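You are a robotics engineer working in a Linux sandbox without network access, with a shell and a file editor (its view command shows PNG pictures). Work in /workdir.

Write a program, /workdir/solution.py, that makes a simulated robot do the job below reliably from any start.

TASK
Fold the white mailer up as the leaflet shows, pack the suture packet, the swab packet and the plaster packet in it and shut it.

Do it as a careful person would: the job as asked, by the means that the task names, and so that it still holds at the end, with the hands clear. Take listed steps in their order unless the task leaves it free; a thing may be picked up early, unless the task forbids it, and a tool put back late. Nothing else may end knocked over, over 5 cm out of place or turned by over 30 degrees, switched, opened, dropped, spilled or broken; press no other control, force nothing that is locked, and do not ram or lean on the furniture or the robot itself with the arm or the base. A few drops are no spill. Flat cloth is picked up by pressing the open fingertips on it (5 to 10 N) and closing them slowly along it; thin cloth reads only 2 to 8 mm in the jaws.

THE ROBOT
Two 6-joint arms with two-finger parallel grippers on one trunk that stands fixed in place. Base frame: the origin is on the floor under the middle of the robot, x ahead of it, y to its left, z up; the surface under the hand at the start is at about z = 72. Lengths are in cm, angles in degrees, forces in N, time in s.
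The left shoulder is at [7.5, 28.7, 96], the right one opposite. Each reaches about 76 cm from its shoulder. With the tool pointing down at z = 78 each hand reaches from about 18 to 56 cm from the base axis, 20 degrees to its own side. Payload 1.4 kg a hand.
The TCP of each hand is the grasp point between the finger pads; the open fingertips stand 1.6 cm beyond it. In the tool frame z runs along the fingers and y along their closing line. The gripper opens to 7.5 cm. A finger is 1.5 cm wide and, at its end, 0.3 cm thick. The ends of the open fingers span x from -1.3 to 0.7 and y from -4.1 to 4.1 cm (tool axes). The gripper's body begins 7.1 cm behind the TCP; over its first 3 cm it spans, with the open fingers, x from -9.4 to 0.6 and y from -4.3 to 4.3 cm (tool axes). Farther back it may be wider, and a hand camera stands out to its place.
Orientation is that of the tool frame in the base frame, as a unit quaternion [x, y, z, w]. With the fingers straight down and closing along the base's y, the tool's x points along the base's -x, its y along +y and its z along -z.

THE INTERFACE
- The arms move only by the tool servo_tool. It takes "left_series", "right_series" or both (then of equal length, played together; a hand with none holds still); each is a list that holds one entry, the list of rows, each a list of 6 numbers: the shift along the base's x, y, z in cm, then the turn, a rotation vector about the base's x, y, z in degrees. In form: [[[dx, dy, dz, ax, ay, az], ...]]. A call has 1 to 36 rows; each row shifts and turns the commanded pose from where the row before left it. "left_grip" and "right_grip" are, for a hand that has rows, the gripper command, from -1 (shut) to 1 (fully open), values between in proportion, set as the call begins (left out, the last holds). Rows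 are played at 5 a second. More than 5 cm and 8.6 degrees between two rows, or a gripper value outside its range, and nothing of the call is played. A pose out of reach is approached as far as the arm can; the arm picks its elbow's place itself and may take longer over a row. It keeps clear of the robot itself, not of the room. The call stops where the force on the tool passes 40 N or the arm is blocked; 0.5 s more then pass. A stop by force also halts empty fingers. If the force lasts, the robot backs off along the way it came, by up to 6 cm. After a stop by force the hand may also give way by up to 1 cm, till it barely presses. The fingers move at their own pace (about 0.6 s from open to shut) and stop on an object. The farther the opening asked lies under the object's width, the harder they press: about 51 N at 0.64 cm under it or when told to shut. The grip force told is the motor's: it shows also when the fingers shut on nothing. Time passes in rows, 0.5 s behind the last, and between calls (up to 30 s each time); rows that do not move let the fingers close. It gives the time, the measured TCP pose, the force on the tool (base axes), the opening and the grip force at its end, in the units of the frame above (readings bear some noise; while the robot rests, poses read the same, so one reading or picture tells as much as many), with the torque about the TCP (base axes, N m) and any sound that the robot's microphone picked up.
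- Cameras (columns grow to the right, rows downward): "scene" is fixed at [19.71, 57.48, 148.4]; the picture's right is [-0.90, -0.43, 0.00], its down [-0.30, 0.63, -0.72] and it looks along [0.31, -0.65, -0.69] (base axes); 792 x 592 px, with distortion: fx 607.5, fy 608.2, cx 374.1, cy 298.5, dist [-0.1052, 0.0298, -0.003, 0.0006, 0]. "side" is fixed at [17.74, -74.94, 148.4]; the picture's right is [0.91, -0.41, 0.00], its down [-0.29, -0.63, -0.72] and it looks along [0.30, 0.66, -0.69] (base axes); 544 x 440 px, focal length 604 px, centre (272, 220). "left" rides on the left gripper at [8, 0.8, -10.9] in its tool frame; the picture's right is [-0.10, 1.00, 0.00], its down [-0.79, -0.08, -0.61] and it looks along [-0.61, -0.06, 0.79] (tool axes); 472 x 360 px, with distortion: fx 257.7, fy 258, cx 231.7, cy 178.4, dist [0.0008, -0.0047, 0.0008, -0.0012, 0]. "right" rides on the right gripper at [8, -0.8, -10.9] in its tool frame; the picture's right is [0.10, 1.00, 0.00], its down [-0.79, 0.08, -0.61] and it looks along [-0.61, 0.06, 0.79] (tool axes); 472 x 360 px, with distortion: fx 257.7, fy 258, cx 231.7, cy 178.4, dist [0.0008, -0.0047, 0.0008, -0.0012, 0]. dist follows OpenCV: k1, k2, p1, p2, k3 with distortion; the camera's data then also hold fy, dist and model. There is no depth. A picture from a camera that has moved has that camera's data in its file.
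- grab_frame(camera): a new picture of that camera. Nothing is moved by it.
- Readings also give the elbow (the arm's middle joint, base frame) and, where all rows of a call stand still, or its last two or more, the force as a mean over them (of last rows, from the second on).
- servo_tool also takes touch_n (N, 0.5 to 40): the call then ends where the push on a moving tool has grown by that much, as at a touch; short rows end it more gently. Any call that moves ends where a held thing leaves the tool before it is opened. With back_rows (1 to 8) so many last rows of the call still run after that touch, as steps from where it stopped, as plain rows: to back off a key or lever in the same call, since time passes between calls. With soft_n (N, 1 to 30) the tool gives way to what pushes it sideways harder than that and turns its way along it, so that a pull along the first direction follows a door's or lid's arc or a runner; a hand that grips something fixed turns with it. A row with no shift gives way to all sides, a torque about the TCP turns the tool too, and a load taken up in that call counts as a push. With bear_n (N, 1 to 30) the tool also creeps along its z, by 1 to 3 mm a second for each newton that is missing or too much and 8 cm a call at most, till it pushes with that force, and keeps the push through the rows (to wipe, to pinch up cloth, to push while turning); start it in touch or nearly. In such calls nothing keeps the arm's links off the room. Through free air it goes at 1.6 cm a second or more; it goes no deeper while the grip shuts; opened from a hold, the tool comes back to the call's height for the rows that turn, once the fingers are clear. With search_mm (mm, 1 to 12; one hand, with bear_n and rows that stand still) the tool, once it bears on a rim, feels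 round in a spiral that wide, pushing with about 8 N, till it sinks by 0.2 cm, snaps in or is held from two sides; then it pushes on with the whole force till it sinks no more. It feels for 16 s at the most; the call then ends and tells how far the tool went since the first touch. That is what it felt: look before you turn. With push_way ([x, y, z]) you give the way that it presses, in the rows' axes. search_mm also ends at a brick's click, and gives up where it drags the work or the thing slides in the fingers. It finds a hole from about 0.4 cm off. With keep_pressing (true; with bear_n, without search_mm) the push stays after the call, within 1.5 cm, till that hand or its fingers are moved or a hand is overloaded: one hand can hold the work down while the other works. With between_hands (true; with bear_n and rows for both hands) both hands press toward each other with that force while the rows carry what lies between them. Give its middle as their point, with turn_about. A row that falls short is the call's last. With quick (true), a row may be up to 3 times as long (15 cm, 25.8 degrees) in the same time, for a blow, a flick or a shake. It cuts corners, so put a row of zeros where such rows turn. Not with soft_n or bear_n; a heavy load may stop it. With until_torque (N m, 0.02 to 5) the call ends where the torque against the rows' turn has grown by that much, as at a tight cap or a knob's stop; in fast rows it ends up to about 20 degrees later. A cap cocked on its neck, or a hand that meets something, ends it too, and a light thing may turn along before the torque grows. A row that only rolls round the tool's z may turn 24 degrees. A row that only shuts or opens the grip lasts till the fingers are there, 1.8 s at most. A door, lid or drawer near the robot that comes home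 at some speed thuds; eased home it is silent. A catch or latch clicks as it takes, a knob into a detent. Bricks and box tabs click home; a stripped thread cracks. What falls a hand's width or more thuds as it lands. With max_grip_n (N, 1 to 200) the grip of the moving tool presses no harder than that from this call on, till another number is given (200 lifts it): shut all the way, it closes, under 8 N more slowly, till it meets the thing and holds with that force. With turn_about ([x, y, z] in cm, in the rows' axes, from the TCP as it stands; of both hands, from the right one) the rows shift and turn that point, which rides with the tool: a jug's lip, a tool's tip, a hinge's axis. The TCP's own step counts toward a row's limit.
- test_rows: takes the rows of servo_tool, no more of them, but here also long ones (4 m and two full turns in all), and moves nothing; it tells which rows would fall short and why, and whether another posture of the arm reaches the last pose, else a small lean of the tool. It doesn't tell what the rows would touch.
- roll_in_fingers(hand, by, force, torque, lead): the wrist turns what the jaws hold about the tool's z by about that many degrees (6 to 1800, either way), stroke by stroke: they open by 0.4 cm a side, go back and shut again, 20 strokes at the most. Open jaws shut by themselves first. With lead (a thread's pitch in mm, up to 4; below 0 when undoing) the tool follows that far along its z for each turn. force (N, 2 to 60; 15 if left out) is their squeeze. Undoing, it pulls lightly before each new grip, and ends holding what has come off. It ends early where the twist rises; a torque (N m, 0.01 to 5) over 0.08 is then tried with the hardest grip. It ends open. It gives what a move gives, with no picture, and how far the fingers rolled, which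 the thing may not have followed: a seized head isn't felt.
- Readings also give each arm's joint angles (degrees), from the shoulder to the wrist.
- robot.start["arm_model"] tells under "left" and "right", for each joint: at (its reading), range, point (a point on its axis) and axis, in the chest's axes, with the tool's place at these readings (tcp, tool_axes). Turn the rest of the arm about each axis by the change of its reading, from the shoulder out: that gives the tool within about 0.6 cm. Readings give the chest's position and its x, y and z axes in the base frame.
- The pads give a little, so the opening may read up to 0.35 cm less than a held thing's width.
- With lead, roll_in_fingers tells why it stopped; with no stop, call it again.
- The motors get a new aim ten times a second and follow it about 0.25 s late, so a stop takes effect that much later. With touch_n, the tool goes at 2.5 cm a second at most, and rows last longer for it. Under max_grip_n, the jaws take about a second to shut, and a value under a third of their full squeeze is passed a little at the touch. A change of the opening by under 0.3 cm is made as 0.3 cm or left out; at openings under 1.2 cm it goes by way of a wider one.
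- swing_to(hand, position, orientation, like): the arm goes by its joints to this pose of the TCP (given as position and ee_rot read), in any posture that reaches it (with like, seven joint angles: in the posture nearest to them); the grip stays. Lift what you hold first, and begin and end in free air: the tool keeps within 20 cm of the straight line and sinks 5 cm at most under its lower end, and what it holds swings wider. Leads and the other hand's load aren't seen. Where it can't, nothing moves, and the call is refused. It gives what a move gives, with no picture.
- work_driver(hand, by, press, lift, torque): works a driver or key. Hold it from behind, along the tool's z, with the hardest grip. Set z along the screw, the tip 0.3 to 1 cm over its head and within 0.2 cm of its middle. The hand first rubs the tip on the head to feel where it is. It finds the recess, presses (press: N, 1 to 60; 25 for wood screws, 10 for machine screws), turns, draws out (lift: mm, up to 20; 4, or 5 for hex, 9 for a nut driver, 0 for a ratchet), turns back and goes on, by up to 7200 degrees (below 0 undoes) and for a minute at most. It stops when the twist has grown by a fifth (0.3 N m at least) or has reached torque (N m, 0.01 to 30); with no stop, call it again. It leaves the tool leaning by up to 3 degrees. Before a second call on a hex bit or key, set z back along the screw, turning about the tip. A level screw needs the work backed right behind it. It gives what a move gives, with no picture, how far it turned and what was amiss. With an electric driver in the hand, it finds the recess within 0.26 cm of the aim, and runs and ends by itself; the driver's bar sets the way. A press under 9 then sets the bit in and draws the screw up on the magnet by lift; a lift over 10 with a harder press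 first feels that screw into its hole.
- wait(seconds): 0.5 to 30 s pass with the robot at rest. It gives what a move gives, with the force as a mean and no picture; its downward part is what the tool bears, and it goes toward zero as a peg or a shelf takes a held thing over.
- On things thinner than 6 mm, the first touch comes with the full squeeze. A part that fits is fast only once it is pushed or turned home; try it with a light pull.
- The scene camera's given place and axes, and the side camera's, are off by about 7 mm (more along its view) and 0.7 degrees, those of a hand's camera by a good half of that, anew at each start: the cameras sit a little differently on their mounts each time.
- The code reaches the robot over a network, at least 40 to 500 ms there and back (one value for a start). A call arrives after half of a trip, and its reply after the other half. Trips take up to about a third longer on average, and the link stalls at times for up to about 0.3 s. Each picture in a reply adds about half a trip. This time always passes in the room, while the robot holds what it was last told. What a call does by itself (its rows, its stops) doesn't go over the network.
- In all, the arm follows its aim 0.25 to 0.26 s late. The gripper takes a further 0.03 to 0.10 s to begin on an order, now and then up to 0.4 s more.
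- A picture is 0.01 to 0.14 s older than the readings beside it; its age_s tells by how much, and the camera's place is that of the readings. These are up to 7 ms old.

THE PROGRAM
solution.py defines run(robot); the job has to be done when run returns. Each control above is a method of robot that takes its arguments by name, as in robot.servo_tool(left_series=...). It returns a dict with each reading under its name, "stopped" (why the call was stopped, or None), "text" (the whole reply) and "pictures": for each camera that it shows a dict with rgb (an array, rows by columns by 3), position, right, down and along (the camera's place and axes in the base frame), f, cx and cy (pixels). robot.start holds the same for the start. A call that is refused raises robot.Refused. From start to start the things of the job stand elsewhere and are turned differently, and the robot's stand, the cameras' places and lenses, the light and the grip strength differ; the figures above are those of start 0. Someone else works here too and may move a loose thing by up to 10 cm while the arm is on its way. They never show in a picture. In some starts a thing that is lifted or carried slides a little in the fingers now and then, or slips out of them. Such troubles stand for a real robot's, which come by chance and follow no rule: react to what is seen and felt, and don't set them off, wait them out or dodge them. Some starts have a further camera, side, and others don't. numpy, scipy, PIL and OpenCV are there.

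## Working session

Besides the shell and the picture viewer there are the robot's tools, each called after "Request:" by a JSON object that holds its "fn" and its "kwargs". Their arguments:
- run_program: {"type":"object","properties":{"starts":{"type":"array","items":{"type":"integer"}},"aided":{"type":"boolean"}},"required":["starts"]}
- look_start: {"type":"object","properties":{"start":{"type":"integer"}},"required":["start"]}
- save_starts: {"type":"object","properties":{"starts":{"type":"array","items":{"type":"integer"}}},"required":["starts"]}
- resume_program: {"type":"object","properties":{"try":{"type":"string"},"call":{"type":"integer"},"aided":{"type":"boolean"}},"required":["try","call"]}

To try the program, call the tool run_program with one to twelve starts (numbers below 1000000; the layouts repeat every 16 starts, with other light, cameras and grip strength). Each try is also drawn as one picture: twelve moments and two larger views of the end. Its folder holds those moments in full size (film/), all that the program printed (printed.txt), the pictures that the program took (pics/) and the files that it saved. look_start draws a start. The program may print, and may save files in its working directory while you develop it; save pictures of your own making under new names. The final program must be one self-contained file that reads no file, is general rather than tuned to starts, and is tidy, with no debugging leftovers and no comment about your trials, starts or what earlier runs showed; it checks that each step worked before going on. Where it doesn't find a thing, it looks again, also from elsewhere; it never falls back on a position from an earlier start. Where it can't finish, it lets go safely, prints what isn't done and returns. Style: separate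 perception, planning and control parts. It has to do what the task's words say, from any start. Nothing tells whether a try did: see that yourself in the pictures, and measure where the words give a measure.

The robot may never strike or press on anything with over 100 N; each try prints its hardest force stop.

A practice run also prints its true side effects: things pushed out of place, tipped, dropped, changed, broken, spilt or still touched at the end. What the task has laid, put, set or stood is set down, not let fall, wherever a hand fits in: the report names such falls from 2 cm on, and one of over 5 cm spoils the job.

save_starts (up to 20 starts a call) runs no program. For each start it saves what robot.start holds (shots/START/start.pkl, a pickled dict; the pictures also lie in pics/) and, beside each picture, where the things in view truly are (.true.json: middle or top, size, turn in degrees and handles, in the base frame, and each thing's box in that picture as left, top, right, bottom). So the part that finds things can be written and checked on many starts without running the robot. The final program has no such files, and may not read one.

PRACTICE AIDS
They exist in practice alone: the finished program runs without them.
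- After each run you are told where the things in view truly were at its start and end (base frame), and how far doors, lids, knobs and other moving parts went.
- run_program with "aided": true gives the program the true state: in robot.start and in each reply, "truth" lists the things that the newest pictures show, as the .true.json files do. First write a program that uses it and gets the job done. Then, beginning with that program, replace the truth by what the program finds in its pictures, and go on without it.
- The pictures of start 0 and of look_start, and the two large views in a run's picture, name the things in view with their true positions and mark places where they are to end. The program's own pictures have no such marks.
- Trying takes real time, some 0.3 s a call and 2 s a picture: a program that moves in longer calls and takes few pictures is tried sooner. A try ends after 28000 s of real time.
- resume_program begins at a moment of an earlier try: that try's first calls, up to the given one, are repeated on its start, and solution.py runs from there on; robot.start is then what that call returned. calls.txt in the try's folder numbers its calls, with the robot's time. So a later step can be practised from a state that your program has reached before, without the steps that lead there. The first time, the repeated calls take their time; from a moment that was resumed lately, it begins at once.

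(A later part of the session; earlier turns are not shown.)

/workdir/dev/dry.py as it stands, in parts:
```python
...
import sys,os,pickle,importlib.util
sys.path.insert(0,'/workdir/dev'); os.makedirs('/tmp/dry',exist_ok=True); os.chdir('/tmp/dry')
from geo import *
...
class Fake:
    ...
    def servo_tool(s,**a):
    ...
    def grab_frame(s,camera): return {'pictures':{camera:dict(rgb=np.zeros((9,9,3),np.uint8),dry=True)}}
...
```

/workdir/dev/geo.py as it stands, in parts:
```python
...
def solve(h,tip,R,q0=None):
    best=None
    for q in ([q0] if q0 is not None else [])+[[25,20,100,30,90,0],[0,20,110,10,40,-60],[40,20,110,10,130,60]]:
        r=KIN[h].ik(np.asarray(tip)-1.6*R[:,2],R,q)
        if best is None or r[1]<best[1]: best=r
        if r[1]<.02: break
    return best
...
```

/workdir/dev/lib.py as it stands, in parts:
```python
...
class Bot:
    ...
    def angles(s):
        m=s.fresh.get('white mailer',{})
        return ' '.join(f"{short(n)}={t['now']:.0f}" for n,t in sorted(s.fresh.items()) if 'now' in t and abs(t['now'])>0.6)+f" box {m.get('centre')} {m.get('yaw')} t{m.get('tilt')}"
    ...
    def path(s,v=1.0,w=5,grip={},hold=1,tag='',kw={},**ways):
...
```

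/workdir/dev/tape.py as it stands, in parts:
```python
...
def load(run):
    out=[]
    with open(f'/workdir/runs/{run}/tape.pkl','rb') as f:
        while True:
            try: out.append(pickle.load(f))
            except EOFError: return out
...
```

View /workdir/tmp/m.png

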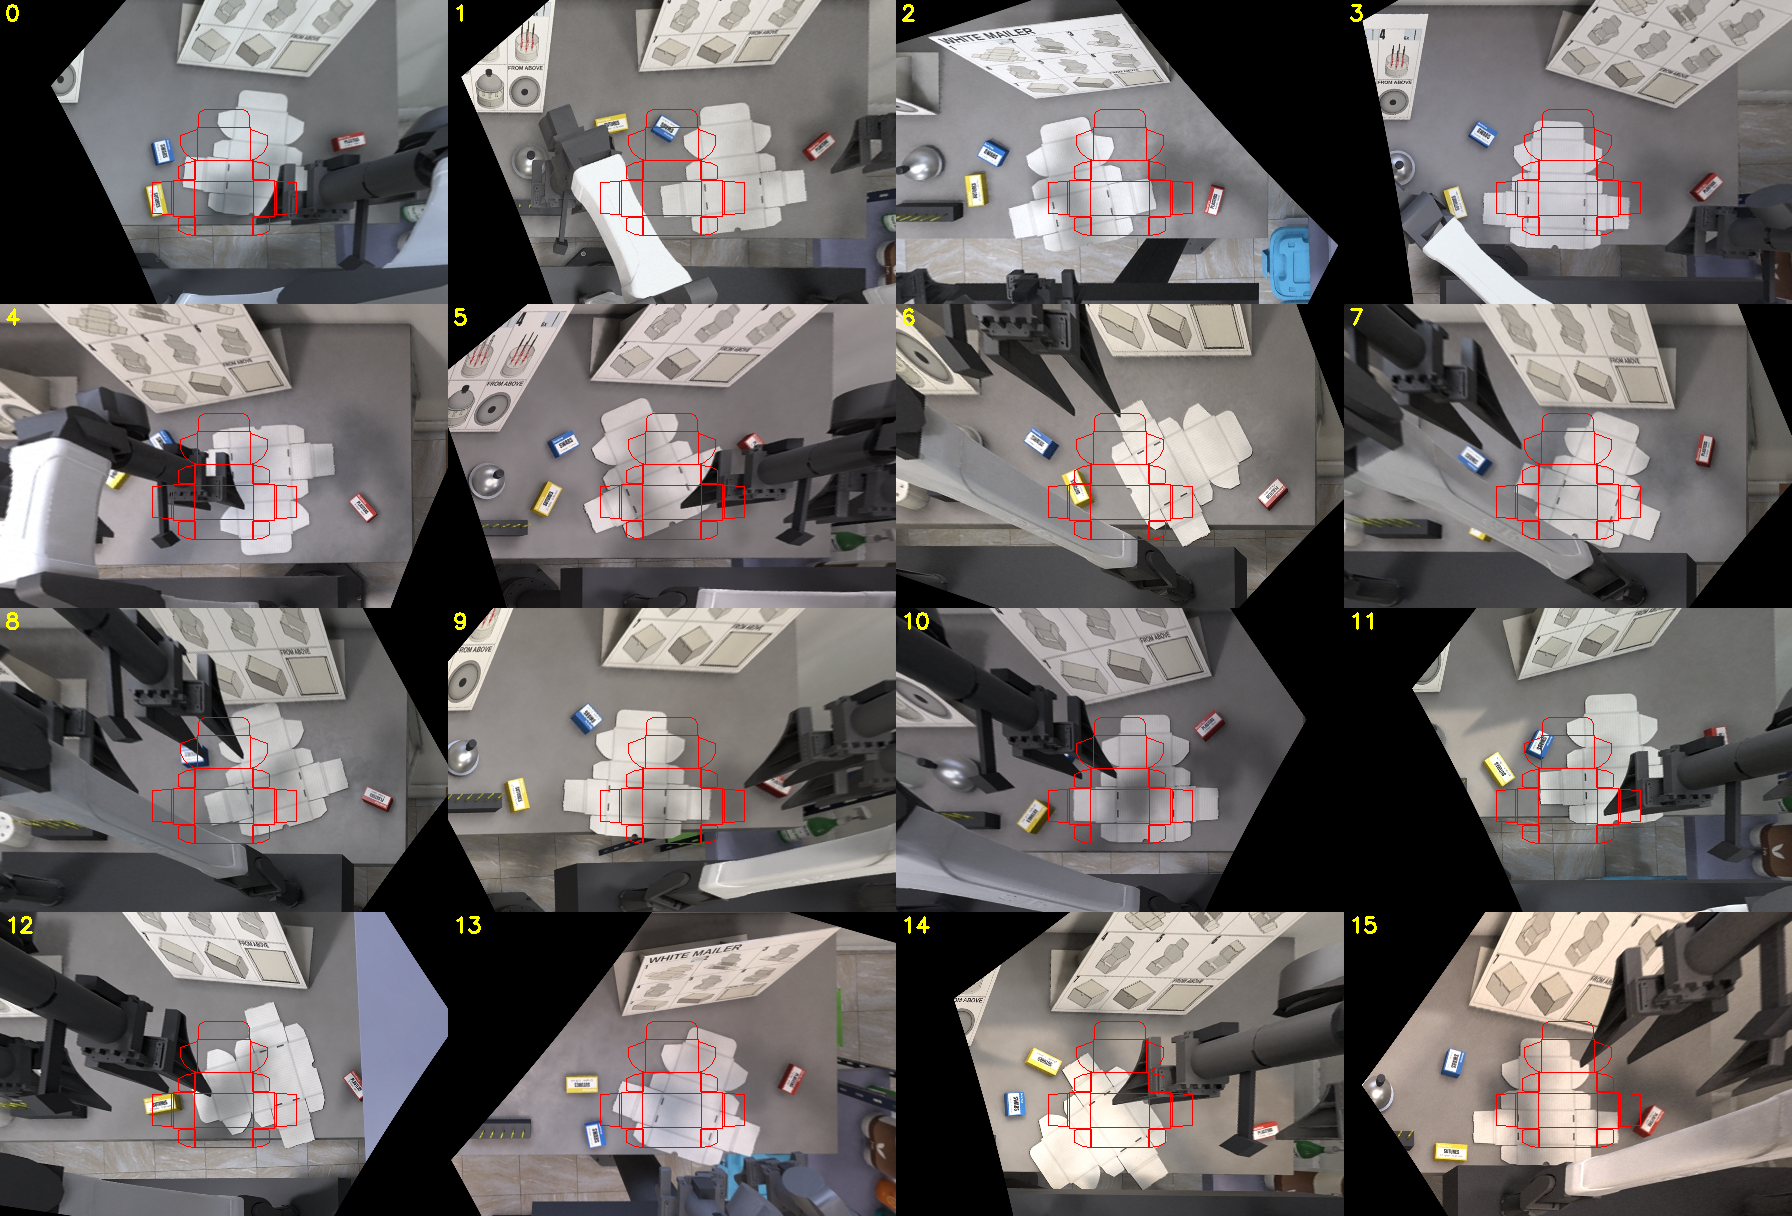

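```bash
cd /workdir/dev; cat > /tmp/a.py <<'E'
import sys; sys.path.insert(0,'/workdir/dev')
from cal_fit import *
keys=sorted({(d['h'],d['run']) for d in D})
def own(d): return np.hstack([d['J'],d['M'],d['Bs']])
S0=np.r_[.8,.8,.6,2.5,2.5,2.5,[.3]*3,[.35]*3,[.8]*3,[.7]*3]
def sh(d): return np.hstack([d['J']*d['tau'],d['J']*np.tanh(d['q']-d['qprev']),d['J']*np.tanh(d['tau']/.1)])
A=[];y=[]
for d in D:
    F=np.zeros((6,18*8+18)); i=keys.index((d['h'],d['run'])); F[:,18*i:18*i+18]=own(d); F[:,-18:]=sh(d); d['F']=F
    d['W2']=np.linalg.cholesky(np.linalg.inv(d['C']+d['J']@d['J'].T*.07**2)).T; A.append(d['W2']@F); y.append(d['W2']@d['x'])
A=np.vstack(A);y=np.concatenate(y); s=np.r_[np.tile(S0,8),[1]*12,[1e-3]*3,.3,.3,.3]
w=np.linalg.solve(A.T@A+np.diag(1/s**2),A.T@y); ws=w[-18:]; print(ws.reshape(3,6),np.sqrt(np.mean((A@w-y)**2))); print(w[:-18].reshape(8,18))
rng=np.random.default_rng(0)
for n in(3,5,7,10,15):
    E=[]
    for key in keys:
        G=[d for d in D if (d['h'],d['run'])==key]
        for rep in range(10):
            I=rng.permutation(len(G)); tr=[G[i] for i in I[:n]]
            A=np.vstack([d['W2']@own(d) for d in tr])/1.3; y=np.concatenate([d['W2']@(d['x']-sh(d)@ws) for d in tr])/1.3
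            w=np.linalg.solve(A.T@A+np.diag(1/S0**2),A.T@y); E+=[np.r_[G[i]['T']@(r:=G[i]['x']-sh(G[i])@ws-own(G[i])@w),r[3:]] for i in I[n:]]
    print(n,np.sqrt(np.mean(np.square(E),0)))
E
python3 /tmp/a.py; python3 - <<'E'
import pickle
st=pickle.load(open('/workdir/shots/10/start.pkl','rb')); print([k for k in st]); print(st['arm_model']['left']); print({k:v for k,v in st['pictures']['scene'].items() if k!='rgb'})
E
```

```text
[[ 0.    0.04 -0.03  0.39  1.02  0.15]
 [-0.17 -0.08 -0.03 -0.04 -0.11 -0.09]
 [ 0.    0.    0.    0.12  0.07 -0.1 ]] 1.2293243139026324
[[-0.27 -0.79  0.46  3.46 -0.11  0.86  0.09  0.29  0.05  0.41 -0.46 -0.12  1.32 -0.15 -0.51 -0.22  0.02  0.21]
 [-0.26 -0.83  0.43  3.52 -0.01  0.9   0.19 -0.3  -0.22 -0.15  0.31  0.14  1.05  0.01 -0.51 -0.14  0.03  0.2 ]
 [-0.23  1.12 -0.85  0.39 -1.36 -4.17 -0.42  0.38 -0.16  0.22  0.07 -0.02 -0.39 -0.11 -0.29 -0.14 -1.21  0.17]
 [-0.35  0.16  0.45  1.83 -1.91 -0.12 -0.58  0.1   0.44  0.06  0.07 -0.02  0.82 -0.04 -0.15  0.3  -0.68  0.26]
 [ 0.47  0.7   0.1   0.02  1.46  0.99  0.46  0.13 -0.31 -0.09 -0.36 -0.03  0.17 -0.16 -0.1   0.01 -1.25  0.36]
 [ 0.47  0.72  0.14 -0.13  1.39  1.44  0.22 -0.05  0.14 -0.12  0.46  0.02  0.08 -0.24 -0.1   0.04 -1.32  0.36]
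 [-0.27  0.22 -0.13 -2.65 -0.75  2.13 -0.15  0.27 -0.13 -0.28  0.4  -0.01 -1.59 -0.37 -0.1   0.4  -0.86 -0.21]
 [ 0.21  0.2   0.15 -0.32  0.68 -2.62  0.01 -0.1  -0.24  0.39  0.06 -0.02 -0.17 -0.14 -0.22  0.28 -0.89  0.16]]
3 [0.15 0.18 0.15 0.33 0.26 0.23]
5 [0.12 0.16 0.13 0.26 0.2  0.2 ]
7 [0.11 0.14 0.11 0.23 0.19 0.19]
10 [0.1  0.14 0.1  0.23 0.18 0.18]
15 [0.08 0.13 0.1  0.21 0.16 0.17]
['stopped', 'text', 't', 'left_position', 'left_ee_rot', 'left_wrist_force', 'left_ft_torque', 'left_opening', 'left_grasp_force', 'left_joint angles', 'left_elbow', 'right_position', 'right_ee_rot', 'right_wrist_force', 'right_ft_torque', 'right_opening', 'right_grasp_force', 'right_joint angles', 'right_elbow', 'chest position', 'chest axes', 'pictures', 'arm_model']
{'at': [40.87, 10.08, 0.0, 88.44, 81.06, 89.33, 40.4], 'range': [[-148.0, 173.0], [-88.0, 118.0], [0.0, 0.0], [2.0, 175.0], [-88.0, 88.0], [2.0, 178.0], [-118.0, 118.0]], 'point': [[6.0, 30.0, -4.09], [7.51, 28.69, 0.0], [7.51, 28.69, 0.0], [11.0, 25.67, 25.99], [30.0, 9.23, 28.3], [33.03, 6.61, 20.93], [30.04, 9.15, 17.37]], 'axis': [[0.0, 0.0, -1.0], [0.6543, 0.7562, 0.0], [0.0, 0.0, 0.0], [0.6543, 0.7562, 0.0], [0.6543, 0.7562, 0.0], [0.7562, -0.6543, 0.0073], [0.0022, 0.0137, 0.9999]], 'slides': [False, False, False, False, False, False, False], 'tcp': [25.61, 9.01, 4.28], 'tool_axes': [[-1.0, 0.0081, 0.0021], [0.0081, 0.9999, -0.0137], [-0.0022, -0.0137, -0.9999]]}
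{'position': array([ 11.21, -66.06, 134.35]), 'right': array([ 0.8892, -0.4575,  0.    ]), 'down': array([-0.2713, -0.5273, -0.8052]), 'along': array([ 0.3684,  0.716 , -0.5929]), 'f': 626.3, 'cx': 374.1, 'cy': 298.5, 'fy': 627.0, 'dist': array([-0.1052,  0.0298, -0.003 ,  0.0006,  0.    ]), 'model': 'radial', 'age_s': 0.018}
```

```bash
mkdir -p /workdir/src; cd /workdir/src; cat > 00_head.py <<'E'
"""Folds the white mailer up, packs the three packets in it and shuts it.

Lengths are in cm, angles in degrees, forces in N. The mailer's own frame has its origin on the
table under the middle of its floor, u toward the lid, v to the left of that and z up.
"""
from dataclasses import dataclass, field, replace

import cv2
import numpy as np
from scipy.ndimage import map_coordinates
from scipy.spatial.transform import Rotation

TABLE_Z = 72.0
LEFT, RIGHT = 1, -1
SIDE_NAME = {LEFT: "left", RIGHT: "right"}


class Trouble(Exception):
    """A step did not go as planned."""


# ======================================================================================
# Geometry
# ======================================================================================

def unit(vector):
    vector = np.asarray(vector, float)
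    return vector / np.linalg.norm(vector, axis=-1, keepdims=True)


def cross_matrix(a):
    return np.array([[0, -a[2], a[1]], [a[2], 0, -a[0]], [-a[1], a[0], 0]])


def rotation(rotvec):
    """Matrix of a rotation vector in degrees."""
    return cv2.Rodrigues(np.radians(np.asarray(rotvec, float)))[0]


def rotvec_of(matrix):
    return np.degrees(Rotation.from_matrix(matrix).as_rotvec())


def about_z(angle):
    return rotation([0, 0, angle])


def cosd(angle):
    return np.cos(np.radians(angle))


def sind(angle):
    return np.sin(np.radians(angle))


def wrapped(angle, period=360):
    return (angle + period / 2) % period - period / 2


def steps(first, last, most):
    """Evenly spaced values from first to last, no more than `most` apart."""
    return np.linspace(first, last, int(np.ceil(abs(last - first) / most)) + 1)


E
cat > 10_model.py <<'E'
# ======================================================================================
# The mailer: panels joined by creases
# ======================================================================================

CARD = 0.3
HALF_DEPTH, HALF_WIDTH, HEIGHT = 5.4, 9.32, 6.32
LID_DEPTH = 10.48


@dataclass
class Panel:
    parent: str
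    crease: tuple       # a point (u, v) of the crease that joins it to its parent, on the flat blank
    axis: tuple         # direction (u, v) about which it folds up
    outline: list       # convex outline on the flat blank


def rectangle(u0, u1, v0, v1):
    return [(u0, v0), (u1, v0), (u1, v1), (u0, v1)]


def part(side, name):
    return f"{SIDE_NAME[side]} {name}"


def make_panels():
    tuck = [(22.2, 7.9), (25.9, 7.85), (26.9, 7.55), (27.6, 6.85), (27.9, 5.85)]
    ear = [(5.85, 9.0), (5.85, 13.7), (6.2, 14.1), (9.95, 14.1), (11.35, 11.7), (11.4, 9.0)]
    wing = [(11.9, 8.25), (12.6, 10.3), (14.2, 12.3), (16.4, 13.75), (19.6, 13.75), (21.45, 8.25)]
    panels = {
        "floor": Panel("", (0, 0), (0, 0), rectangle(-5.4, 5.4, -9.32, 9.32)),
        "front wall": Panel("floor", (-5.4, 0), (0, 1), rectangle(-11.7, -5.4, -9.1, 9.1)),
        "back wall": Panel("floor", (5.4, 0), (0, -1), rectangle(5.4, 11.72, -9.1, 9.1)),
        "lid": Panel("back wall", (11.72, 0), (0, -1), rectangle(11.72, 22.2, -8.35, 8.35)),
        "tuck flap": Panel("lid", (22.2, 0), (0, -1), [(u, -v) for u, v in tuck] + tuck[::-1]),
    }
    for side in (LEFT, RIGHT):
        for name, parent, crease, outline in (
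                ("front ear", "front wall", 9.0, [(-u, v) for u, v in ear]),
                ("back ear", "back wall", 9.0, ear),
                ("outer wall", "floor", 9.32, rectangle(-5.52, 5.52, 9.32, 15.64)),
                ("wall top", part(side, "outer wall"), 15.64, rectangle(-5.15, 5.15, 15.64, 16.3)),
                ("inner wall", part(side, "wall top"), 16.3,
                 [(-5.15, 16.3), (5.15, 16.3), (4.85, 22.5), (-4.85, 22.5)]),
                ("lid wing", "lid", 8.25, wing)):
            panels[part(side, name)] = Panel(parent, (0, side * crease), (side, 0),
                                             [(u, side * v) for u, v in outline])
    for panel in panels.values():
        outline = np.array(panel.outline, float)
        turns_left = cv2.contourArea(np.float32(outline), oriented=True) > 0
        panel.outline = outline if turns_left else outline[::-1]
    return panels


PANELS = make_panels()
CREASES = [name for name in PANELS if name != "floor"]


@dataclass
class Mailer:
    """Where the mailer lies and how far each crease is folded."""
    x: float
    y: float
    yaw: float
    folds: dict = field(default_factory=lambda: dict.fromkeys(CREASES, 0.0))

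    @property
    def origin(self):
        return np.array([self.x, self.y, TABLE_Z])

    def with_folds(self, folds):
        return replace(self, folds={**self.folds, **folds})

    def panel_frames(self):
        """For each panel, the turn and shift that take it from the flat blank to where it is."""
        frames = {"floor": (about_z(self.yaw), self.origin)}
        for name in CREASES:
            panel = PANELS[name]
            turn = rotation(np.array([*panel.axis, 0]) * self.folds[name])
            pivot = np.array([*panel.crease, CARD / 2])
            parent_turn, parent_shift = frames[panel.parent]
            frames[name] = parent_turn @ turn, parent_turn @ (pivot - turn @ pivot) + parent_shift
        return frames


E
cat > 20_arm.py <<'E'
# ======================================================================================
# The arms: kinematics, and how the true pose differs from the one that is read
# ======================================================================================

JOINTS = [0, 1, 3, 4, 5, 6]                                     # of the seven that are listed
STIFFNESS = np.array([70, 60, 70, 20, 15, 12.0])                # N m per rad
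FRICTION_LAG = np.array([0.35, 1.16, 0.85, 0.77, 0.68, 0.7])    # reading behind the command
BACKLASH = np.array([0.17, 0.08, 0.03, 0.04, 0.11, 0.09])       # link behind the reading
SAG = np.array([0, 0.02, 0, 0.3, 1.3, 0.4])                     # reading off the command, deg per N m
FLEX = np.array([0, 0.04, -0.03, 0.5, 1.15, 0])                 # link off the reading, deg per N m
# Spread of what calibration finds: joint zeros, camera mount (shift, turn), arm foot (shift, turn).
CALIBRATION_SPREAD = np.repeat([0.8, 2.5, 0.3, 0.35, 1.0, 0.8], 3)


class Arm:
    def __init__(self, start, side):
        model = start["arm_model"][SIDE_NAME[side]]
        chest, axes = np.array(start["chest position"]), np.array(start["chest axes"])
        self.home = np.array(model["at"])[JOINTS]
        self.limits = np.array(model["range"])[JOINTS].T
        self.points = np.array(model["point"])[JOINTS] @ axes + chest
        self.axes = unit(np.array(model["axis"])[JOINTS] @ axes)
        self.tcp = np.array(model["tcp"]) @ axes + chest
        self.tool = Rotation.from_matrix((np.array(model["tool_axes"]) @ axes).T).as_matrix()
        self.errors = np.zeros(len(CALIBRATION_SPREAD))

    def chain(self, q):
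        """TCP, tool axes, and a point and the direction of each joint's axis."""
        turn, shift, points, axes = np.eye(3), np.zeros(3), [], []
        for point, axis, angle in zip(self.points, self.axes, q - self.home):
            points.append(turn @ point + shift)
            axes.append(turn @ axis)
            turn = turn @ rotation(axis * angle)
            shift = points[-1] - turn @ point
        return turn @ self.tcp + shift, turn @ self.tool, np.array(points), np.array(axes)

    def pose(self, q):
        return self.chain(q)[:2]

    def solve(self, position, turn, q):
        """Joint angles near q for a pose of the TCP; None if it is out of reach."""
        for _ in range(40):
            tcp, tool, points, axes = self.chain(q)
            error = np.r_[position - tcp, 15 * np.radians(rotvec_of(turn @ tool.T))]
            if np.linalg.norm(error) < 0.01:
                return q
            jacobian = np.vstack([np.cross(axes, tcp - points).T, 15 * axes.T])
            step = np.degrees(jacobian.T @ np.linalg.solve(jacobian @ jacobian.T + 0.3 * np.eye(6), error))
            q = np.clip(q + step * min(1, 25 / np.abs(step).max()), *self.limits)
        return None

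    def torques(self, q, point, force):
        """What each joint bears when a force acts on the hand at a point."""
        _, _, points, axes = self.chain(q)
        return np.cross(axes, point - points) @ force / 100

    def weight_torques(self, q):
        tcp, tool, points, axes = self.chain(q)
        masses = ((1, 1.0, (points[1] + points[2]) / 2), (2, 1.1, (points[2] + points[3]) / 2),
                  (3, 0.5, 0.8 * points[3] + 0.2 * tcp), (5, 0.8, tcp + tool @ [-3, 0, -12]))
        return sum(np.cross(axes, middle - points)[:, 2] * (np.arange(6) <= link) * -0.0981 * mass
                   for link, mass, middle in masses)

    def joint_errors(self, q, moving):
        return self.errors[:6] + FLEX * self.weight_torques(q) - BACKLASH * moving

    def true_pose(self, q, moving):
        """Where the TCP truly is at these readings; `moving` tells each joint's last direction."""
        tcp, tool = self.pose(q + self.joint_errors(q, moving))
        foot, tilt = self.points[0], rotation(self.errors[15:])
        return foot + self.errors[12:15] + tilt @ (tcp - foot), tilt @ tool

    def readings_for(self, position, turn, q):
        """Readings near q at which the TCP truly has this pose, backlash aside."""
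        foot, tilt = self.points[0], rotation(self.errors[15:])
        errors = self.joint_errors(q, 0)
        found = self.solve(foot + tilt.T @ (position - foot - self.errors[12:15]), tilt.T @ turn, q + errors)
        return None if found is None else found - errors

    def true_camera(self, view):
        """Place and axes (rows) of the hand's camera when it took this view."""
        tcp, tool = view.read_pose
        true_tcp, true_tool = self.true_pose(view.joints, view.moving)
        offset = tool.T @ (view.read_position - tcp) + self.errors[6:9]
        return true_tcp + true_tool @ offset, view.read_axes @ tool @ (true_tool @ rotation(self.errors[9:12])).T

    def calibrate(self, sightings):
        """Fits the arm's errors to (view, found camera place, found axes, covariance) of several views."""
        for _ in range(4):
            normal, right = np.diag(CALIBRATION_SPREAD ** -2), -self.errors / CALIBRATION_SPREAD ** 2
            misfits = []
            for view, position, axes, covariance in sightings:
                expected, expected_axes = self.true_camera(view)
                misfit = np.r_[position - expected, rotvec_of(axes.T @ expected_axes)]
                _, tool, points, joint_axes = self.chain(view.joints)
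                by_joints = np.vstack([np.radians(np.cross(joint_axes, expected - points).T), joint_axes.T])
                by_foot = np.eye(6)
                by_foot[:3, 3:] = -np.radians(cross_matrix(expected - points[0]))
                jacobian = np.hstack([by_joints, np.kron(np.eye(2), tool), by_foot])
                weight = np.linalg.inv(covariance + 0.1 ** 2 * by_joints @ by_joints.T + 0.03 ** 2 * np.eye(6))
                misfits.append(np.sqrt(misfit @ weight @ misfit / 6))
                if self.errors.any():
                    weight = weight / (1 + (misfits[-1] / 3) ** 2)
                normal += jacobian.T @ weight @ jacobian
                right += jacobian.T @ weight @ misfit
            self.errors = self.errors + np.linalg.solve(normal, right)
        return np.array(misfits)


E
cat > 50_ctl.py <<'E'
# ======================================================================================
# Control
# ======================================================================================

class Hand:
    """Turns waypoints into rows, feeding friction, sag and the wanted push forward."""

    def __init__(self, start, side):
        self.side, self.name = side, SIDE_NAME[side]
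        self.arm = Arm(start, side)
        self.read(start)
        self.forget_plan()

    def read(self, reply):
        self.joints = np.array(reply[f"{self.name}_joint angles"])[JOINTS]
        self.read_pose = (np.array(reply[f"{self.name}_position"]),
                          Rotation.from_quat(reply[f"{self.name}_ee_rot"]).as_matrix())
        self.opening = reply[f"{self.name}_opening"]
        self.force = np.array(reply[f"{self.name}_wrist_force"])

    def forget_plan(self):
        """Starts afresh from the readings."""
        self.planned, self.moving, self.push = self.joints, np.zeros(6), np.zeros(3)
        self.command = self.read_pose

    def pose(self):
        return self.arm.true_pose(self.joints, self.moving)

    def point(self, at=TIP):
        tcp, turn = self.pose()
        return tcp + turn @ at

    def rows_to_joints(self, q, at=TIP, push=np.zeros(3)):
        self.moving = np.clip(self.moving + 4 * (q - self.planned) / FRICTION_LAG, -1, 1)
        self.planned, self.push = q, push
        tcp, tool = self.arm.pose(q)
        aim = (q + (FRICTION_LAG + BACKLASH) * self.moving - SAG * self.arm.weight_torques(q)
               + np.degrees(self.arm.torques(q, tcp + tool @ at, push) / STIFFNESS))
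        position, turn = self.arm.pose(np.clip(aim, self.arm.limits[0] + 0.5, self.arm.limits[1] - 0.5))
        row = np.r_[position - self.command[0], rotvec_of(turn @ self.command[1].T)]
        self.command = position, turn
        count = int(max(np.linalg.norm(row[:3]) / 4.9, np.linalg.norm(row[3:]) / 8.5)) + 1
        return [row / count] * count

    def rows_through(self, waypoints):
        rows = []
        for goal in waypoints:
            tcp, turn = self.arm.true_pose(self.planned, 0)
            point, push = tcp + turn @ goal.at, self.push
            twist = rotvec_of(goal.turn @ turn.T)
            count = int(max(np.linalg.norm(goal.point - point) / goal.pace,
                            np.linalg.norm(twist) / min(7.5, 4 * goal.pace),
                            np.linalg.norm(goal.push - push) / 4)) + 1
            for share in np.arange(1, count + 1) / count:
                now = rotation(twist * share) @ turn
                q = self.arm.readings_for(point + share * (goal.point - point) - now @ goal.at, now, self.planned)
                if q is None:
                    raise Trouble(f"the {self.name} hand can't reach {np.round(goal.point)}")
                rows += self.rows_to_joints(q, goal.at, push + share * (goal.push - push))
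        return rows

    def rows_by_joints(self, goal):
        """Rows to a waypoint along a straight line in the joints' angles."""
        first = self.planned
        last = self.arm.readings_for(goal.point - goal.turn @ goal.at, goal.turn, first)
        if last is None:
            raise Trouble(f"the {self.name} hand can't reach {np.round(goal.point)}")
        count = int((np.abs(last - first) / [4, 4, 5, 6, 6, 8]).max()) + 1
        return [row for share in np.arange(1, count + 1) / count
                for row in self.rows_to_joints(first + share * (last - first))]

    def trim(self, gain=0.6):
        """In free air: makes up for the distance between the planned pose and the one read."""
        wanted, wanted_turn = self.arm.pose(self.planned + BACKLASH * self.moving)
        position, turn = self.arm.pose(self.joints)
        self.command = (self.command[0] + gain * (position - wanted),
                        rotation(gain * rotvec_of(turn @ wanted_turn.T)) @ self.command[1])


class Crew:
    """The two hands and the cameras."""

    def __init__(self, robot):
        self.robot = robot
        self.hands = {side: Hand(robot.start, side) for side in (LEFT, RIGHT)}
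        self.sounds = []

    def take(self, reply):
        for hand in self.hands.values():
            hand.read(reply)
        self.sounds += [value for key, value in reply.items() if "sound" in key and value]
        if reply["stopped"] or any("out of reach" in key for key in reply):
            for hand in self.hands.values():
                hand.forget_plan()
            raise Trouble(reply["stopped"] or "a hand fell short of its pose")

    def play(self, rows, openings=None, rest=1, **options):
        """Plays rows ({side: rows}) together, with the grippers set to `openings` ({side: cm})."""
        openings = openings or {}
        rows = {side: rows.get(side, []) for side in {*rows, *openings}}
        length = max(map(len, rows.values())) + rest
        for first in range(0, length, 36):
            call = dict(options)
            for side, own in rows.items():
                padded = own + [np.zeros(6)] * (length - len(own))
                call[f"{SIDE_NAME[side]}_series"] = [np.array(padded[first:first + 36]).tolist()]
            for side, opening in openings.items():
                call[f"{SIDE_NAME[side]}_grip"] = float(np.clip(2 * opening / OPEN - 1, -1, 1))
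            self.take(self.robot.servo_tool(**call))

    def follow(self, *waypoints, openings=None, **options):
        """Leads each hand through its own waypoints, both at once."""
        sides = {goal.side for goal in waypoints}
        self.play({side: self.hands[side].rows_through([goal for goal in waypoints if goal.side == side])
                   for side in sides}, openings, **options)

    def approach(self, *waypoints, **options):
        """Follows waypoints through free air and trims what is left over at the last."""
        self.follow(*waypoints, **options)
        for side in {goal.side for goal in waypoints}:
            self.hands[side].trim()

    def swing(self, *waypoints, openings=None):
        """Takes each hand through its waypoints by the joints, in free air."""
        rows = {}
        for goal in waypoints:
            rows.setdefault(goal.side, []).extend(self.hands[goal.side].rows_by_joints(goal))
        self.play(rows, openings, rest=2)
        for side in rows:
            self.hands[side].trim(0.4)

    def grip(self, side, opening, force=200, rest=4):
        self.play({}, {side: opening}, rest=rest, max_grip_n=force)
        return self.hands[side].opening

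    def wait(self, seconds):
        self.take(self.robot.wait(seconds=seconds))

    def look(self, camera):
        """A view from a fixed camera (by name) or from a hand's (by side)."""
        name = SIDE_NAME.get(camera, camera)
        view = View(self.robot.grab_frame(camera=name)["pictures"][name])
        if camera in self.hands:
            hand = self.hands[camera]
            view.read_pose, view.joints, view.moving = hand.read_pose, hand.joints, hand.moving
            view.position, view.axes = hand.arm.true_camera(view)
        return view


E
cat > 40_plan.py <<'E'
# ======================================================================================
# Planning: waypoints in the mailer's frame
# ======================================================================================

OPEN = 7.5
TIP = np.array([-0.3, 0, 1.6])      # the end of the shut fingers in the tool frame
SLOW, STEADY, FAST = 0.4, 1.0, 3.0  # cm a row


@dataclass
class Waypoint:
    side: int
    point: np.ndarray
    turn: np.ndarray
    push: np.ndarray    # the force that the hand is to exert there
    at: np.ndarray      # the point of the hand that is meant, in the tool frame
    pace: float


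def posture(camera, pitch=0.0, roll=0.0):
    """Tool axes of a hand that points down, with its camera toward the azimuth `camera`.

    It leans toward its camera by `pitch`, and toward the azimuth camera + 90 by `roll`.
    """
    return about_z(camera) @ rotation([-roll, 0, 0]) @ rotation([0, pitch, 0]) @ np.diag([1.0, -1, -1])


def fingertip(which, opening):
    """The end of one finger's pad: +1 is the one toward which a positive roll leans."""
    return TIP + [0, -which * opening / 2, 0]


class Place:
    """Makes waypoints for one hand in the mailer's frame, mirrored so that v runs to the hand's side."""

    def __init__(self, mailer, side):
        self.side, self.origin = side, mailer.origin
        self.mirror = np.diag([1.0, side, 1.0])
        self.axes = about_z(mailer.yaw) @ self.mirror

    def __call__(self, point, turn, pace=STEADY, push=(0, 0, 0), at=TIP):
        return Waypoint(self.side, self.origin + self.axes @ point, self.axes @ turn @ self.mirror,
                        self.axes @ push, self.mirror @ at, pace)

    def local(self, point):
        return self.axes.T @ (point - self.origin)


def parked(side):
    return Place(Mailer(0, 0, 0), side)((30, 33, 24), posture(170), FAST)


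E
```

```text
(no output)
```

```bash
cd /workdir && ls -la . src dev runs | head -120
```

```text
.:
total 48
drwxr-xr-x  9 agent agent 4096 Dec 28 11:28 .
drwxr-xr-x 22 root  root  4096 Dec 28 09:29 ..
drwxr-xr-x  3 agent agent 4096 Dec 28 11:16 dev
drwxr-xr-x  2 agent agent 4096 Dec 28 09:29 pics
drwxr-xr-x 28 agent agent 4096 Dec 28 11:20 runs
drwxr-xr-x 18 agent agent 4096 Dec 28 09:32 shots
-rw-r--r--  1 agent agent  908 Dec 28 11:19 solution.py
drwxr-xr-x  2 agent agent 4096 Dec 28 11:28 src
drwxr-xr-x  3 agent agent 4096 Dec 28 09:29 start0
drwxr-xr-x  2 agent agent 4096 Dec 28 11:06 tmp
-rw-r--r--  1 agent agent  544 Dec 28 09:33 tools_mosaic.py

dev:
total 72
drwxr-xr-x 3 agent agent 4096 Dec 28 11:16 .
drwxr-xr-x 9 agent agent 4096 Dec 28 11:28 ..
drwxr-xr-x 2 agent agent 4096 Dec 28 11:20 __pycache__
-rw-r--r-- 1 agent agent 1467 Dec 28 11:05 cal_extract.py
-rw-r--r-- 1 agent agent 3144 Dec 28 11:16 cal_fit.py
-rw-r--r-- 1 agent agent 2549 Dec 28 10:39 dry.py
-rw-r--r-- 1 agent agent 2834 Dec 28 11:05 flatfit.py
-rw-r--r-- 1 agent agent 1800 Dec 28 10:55 gen_cal.py
-rw-r--r-- 1 agent agent 1114 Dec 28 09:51 gen_guard.py
-rw-r--r-- 1 agent agent 7683 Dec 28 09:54 geo.py
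-rw-r--r-- 1 agent agent 3223 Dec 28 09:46 kin.py
-rw-r--r-- 1 agent agent 6687 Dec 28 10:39 lib.py
-rw-r--r-- 1 agent agent  620 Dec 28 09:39 mos.py
-rw-r--r-- 1 agent agent  426 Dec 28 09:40 rect.py
-rw-r--r-- 1 agent agent   15 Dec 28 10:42 resume.txt
-rw-r--r-- 1 agent agent 1795 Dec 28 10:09 tape.py

runs:
total 112
drwxr-xr-x 28 agent agent 4096 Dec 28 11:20 .
drwxr-xr-x  9 agent agent 4096 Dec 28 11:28 ..
drwxr-xr-x  3 agent agent 4096 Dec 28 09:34 002_start4
drwxr-xr-x  4 agent agent 4096 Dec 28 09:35 003_start10
drwxr-xr-x  4 agent agent 4096 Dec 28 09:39 004_start10
drwxr-xr-x  4 agent agent 4096 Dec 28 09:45 005_start10
drwxr-xr-x  4 agent agent 4096 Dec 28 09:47 006_start10
drwxr-xr-x  4 agent agent 4096 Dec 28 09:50 007_start10
drwxr-xr-x  4 agent agent 4096 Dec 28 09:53 008_start10
drwxr-xr-x  4 agent agent 4096 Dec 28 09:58 009_start10
drwxr-xr-x  4 agent agent 4096 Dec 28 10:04 010_start3
drwxr-xr-x  4 agent agent 4096 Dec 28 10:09 011_start10
drwxr-xr-x  4 agent agent 4096 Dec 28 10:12 012_start10
drwxr-xr-x  4 agent agent 4096 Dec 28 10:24 013_start10
drwxr-xr-x  4 agent agent 4096 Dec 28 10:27 014_start10
drwxr-xr-x  4 agent agent 4096 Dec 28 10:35 015_start10
drwxr-xr-x  4 agent agent 4096 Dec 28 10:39 016_start10
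drwxr-xr-x  4 agent agent 4096 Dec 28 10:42 017_start10
drwxr-xr-x  4 agent agent 4096 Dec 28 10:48 018_start10
drwxr-xr-x  4 agent agent 4096 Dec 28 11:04 019_start10
drwxr-xr-x  4 agent agent 4096 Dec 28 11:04 019_start26
drwxr-xr-x  4 agent agent 4096 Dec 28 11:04 019_start3
drwxr-xr-x  4 agent agent 4096 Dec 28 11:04 019_start9
drwxr-xr-x  4 agent agent 4096 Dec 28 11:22 020_start0
drwxr-xr-x  4 agent agent 4096 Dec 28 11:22 020_start26
drwxr-xr-x  4 agent agent 4096 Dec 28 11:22 020_start42
drwxr-xr-x  4 agent agent 4096 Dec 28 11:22 020_start7
drwxr-xr-x  4 agent agent 4096 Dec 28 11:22 020_start8

src:
total 36
drwxr-xr-x 2 agent agent 4096 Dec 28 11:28 .
drwxr-xr-x 9 agent agent 4096 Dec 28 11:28 ..
-rw-r--r-- 1 agent agent 1671 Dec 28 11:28 00_head.py
-rw-r--r-- 1 agent agent 3508 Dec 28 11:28 10_model.py
-rw-r--r-- 1 agent agent 6176 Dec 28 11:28 20_arm.py
-rw-r--r-- 1 agent agent 1852 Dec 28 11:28 40_plan.py
-rw-r--r-- 1 agent agent 7084 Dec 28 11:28 50_ctl.py
```

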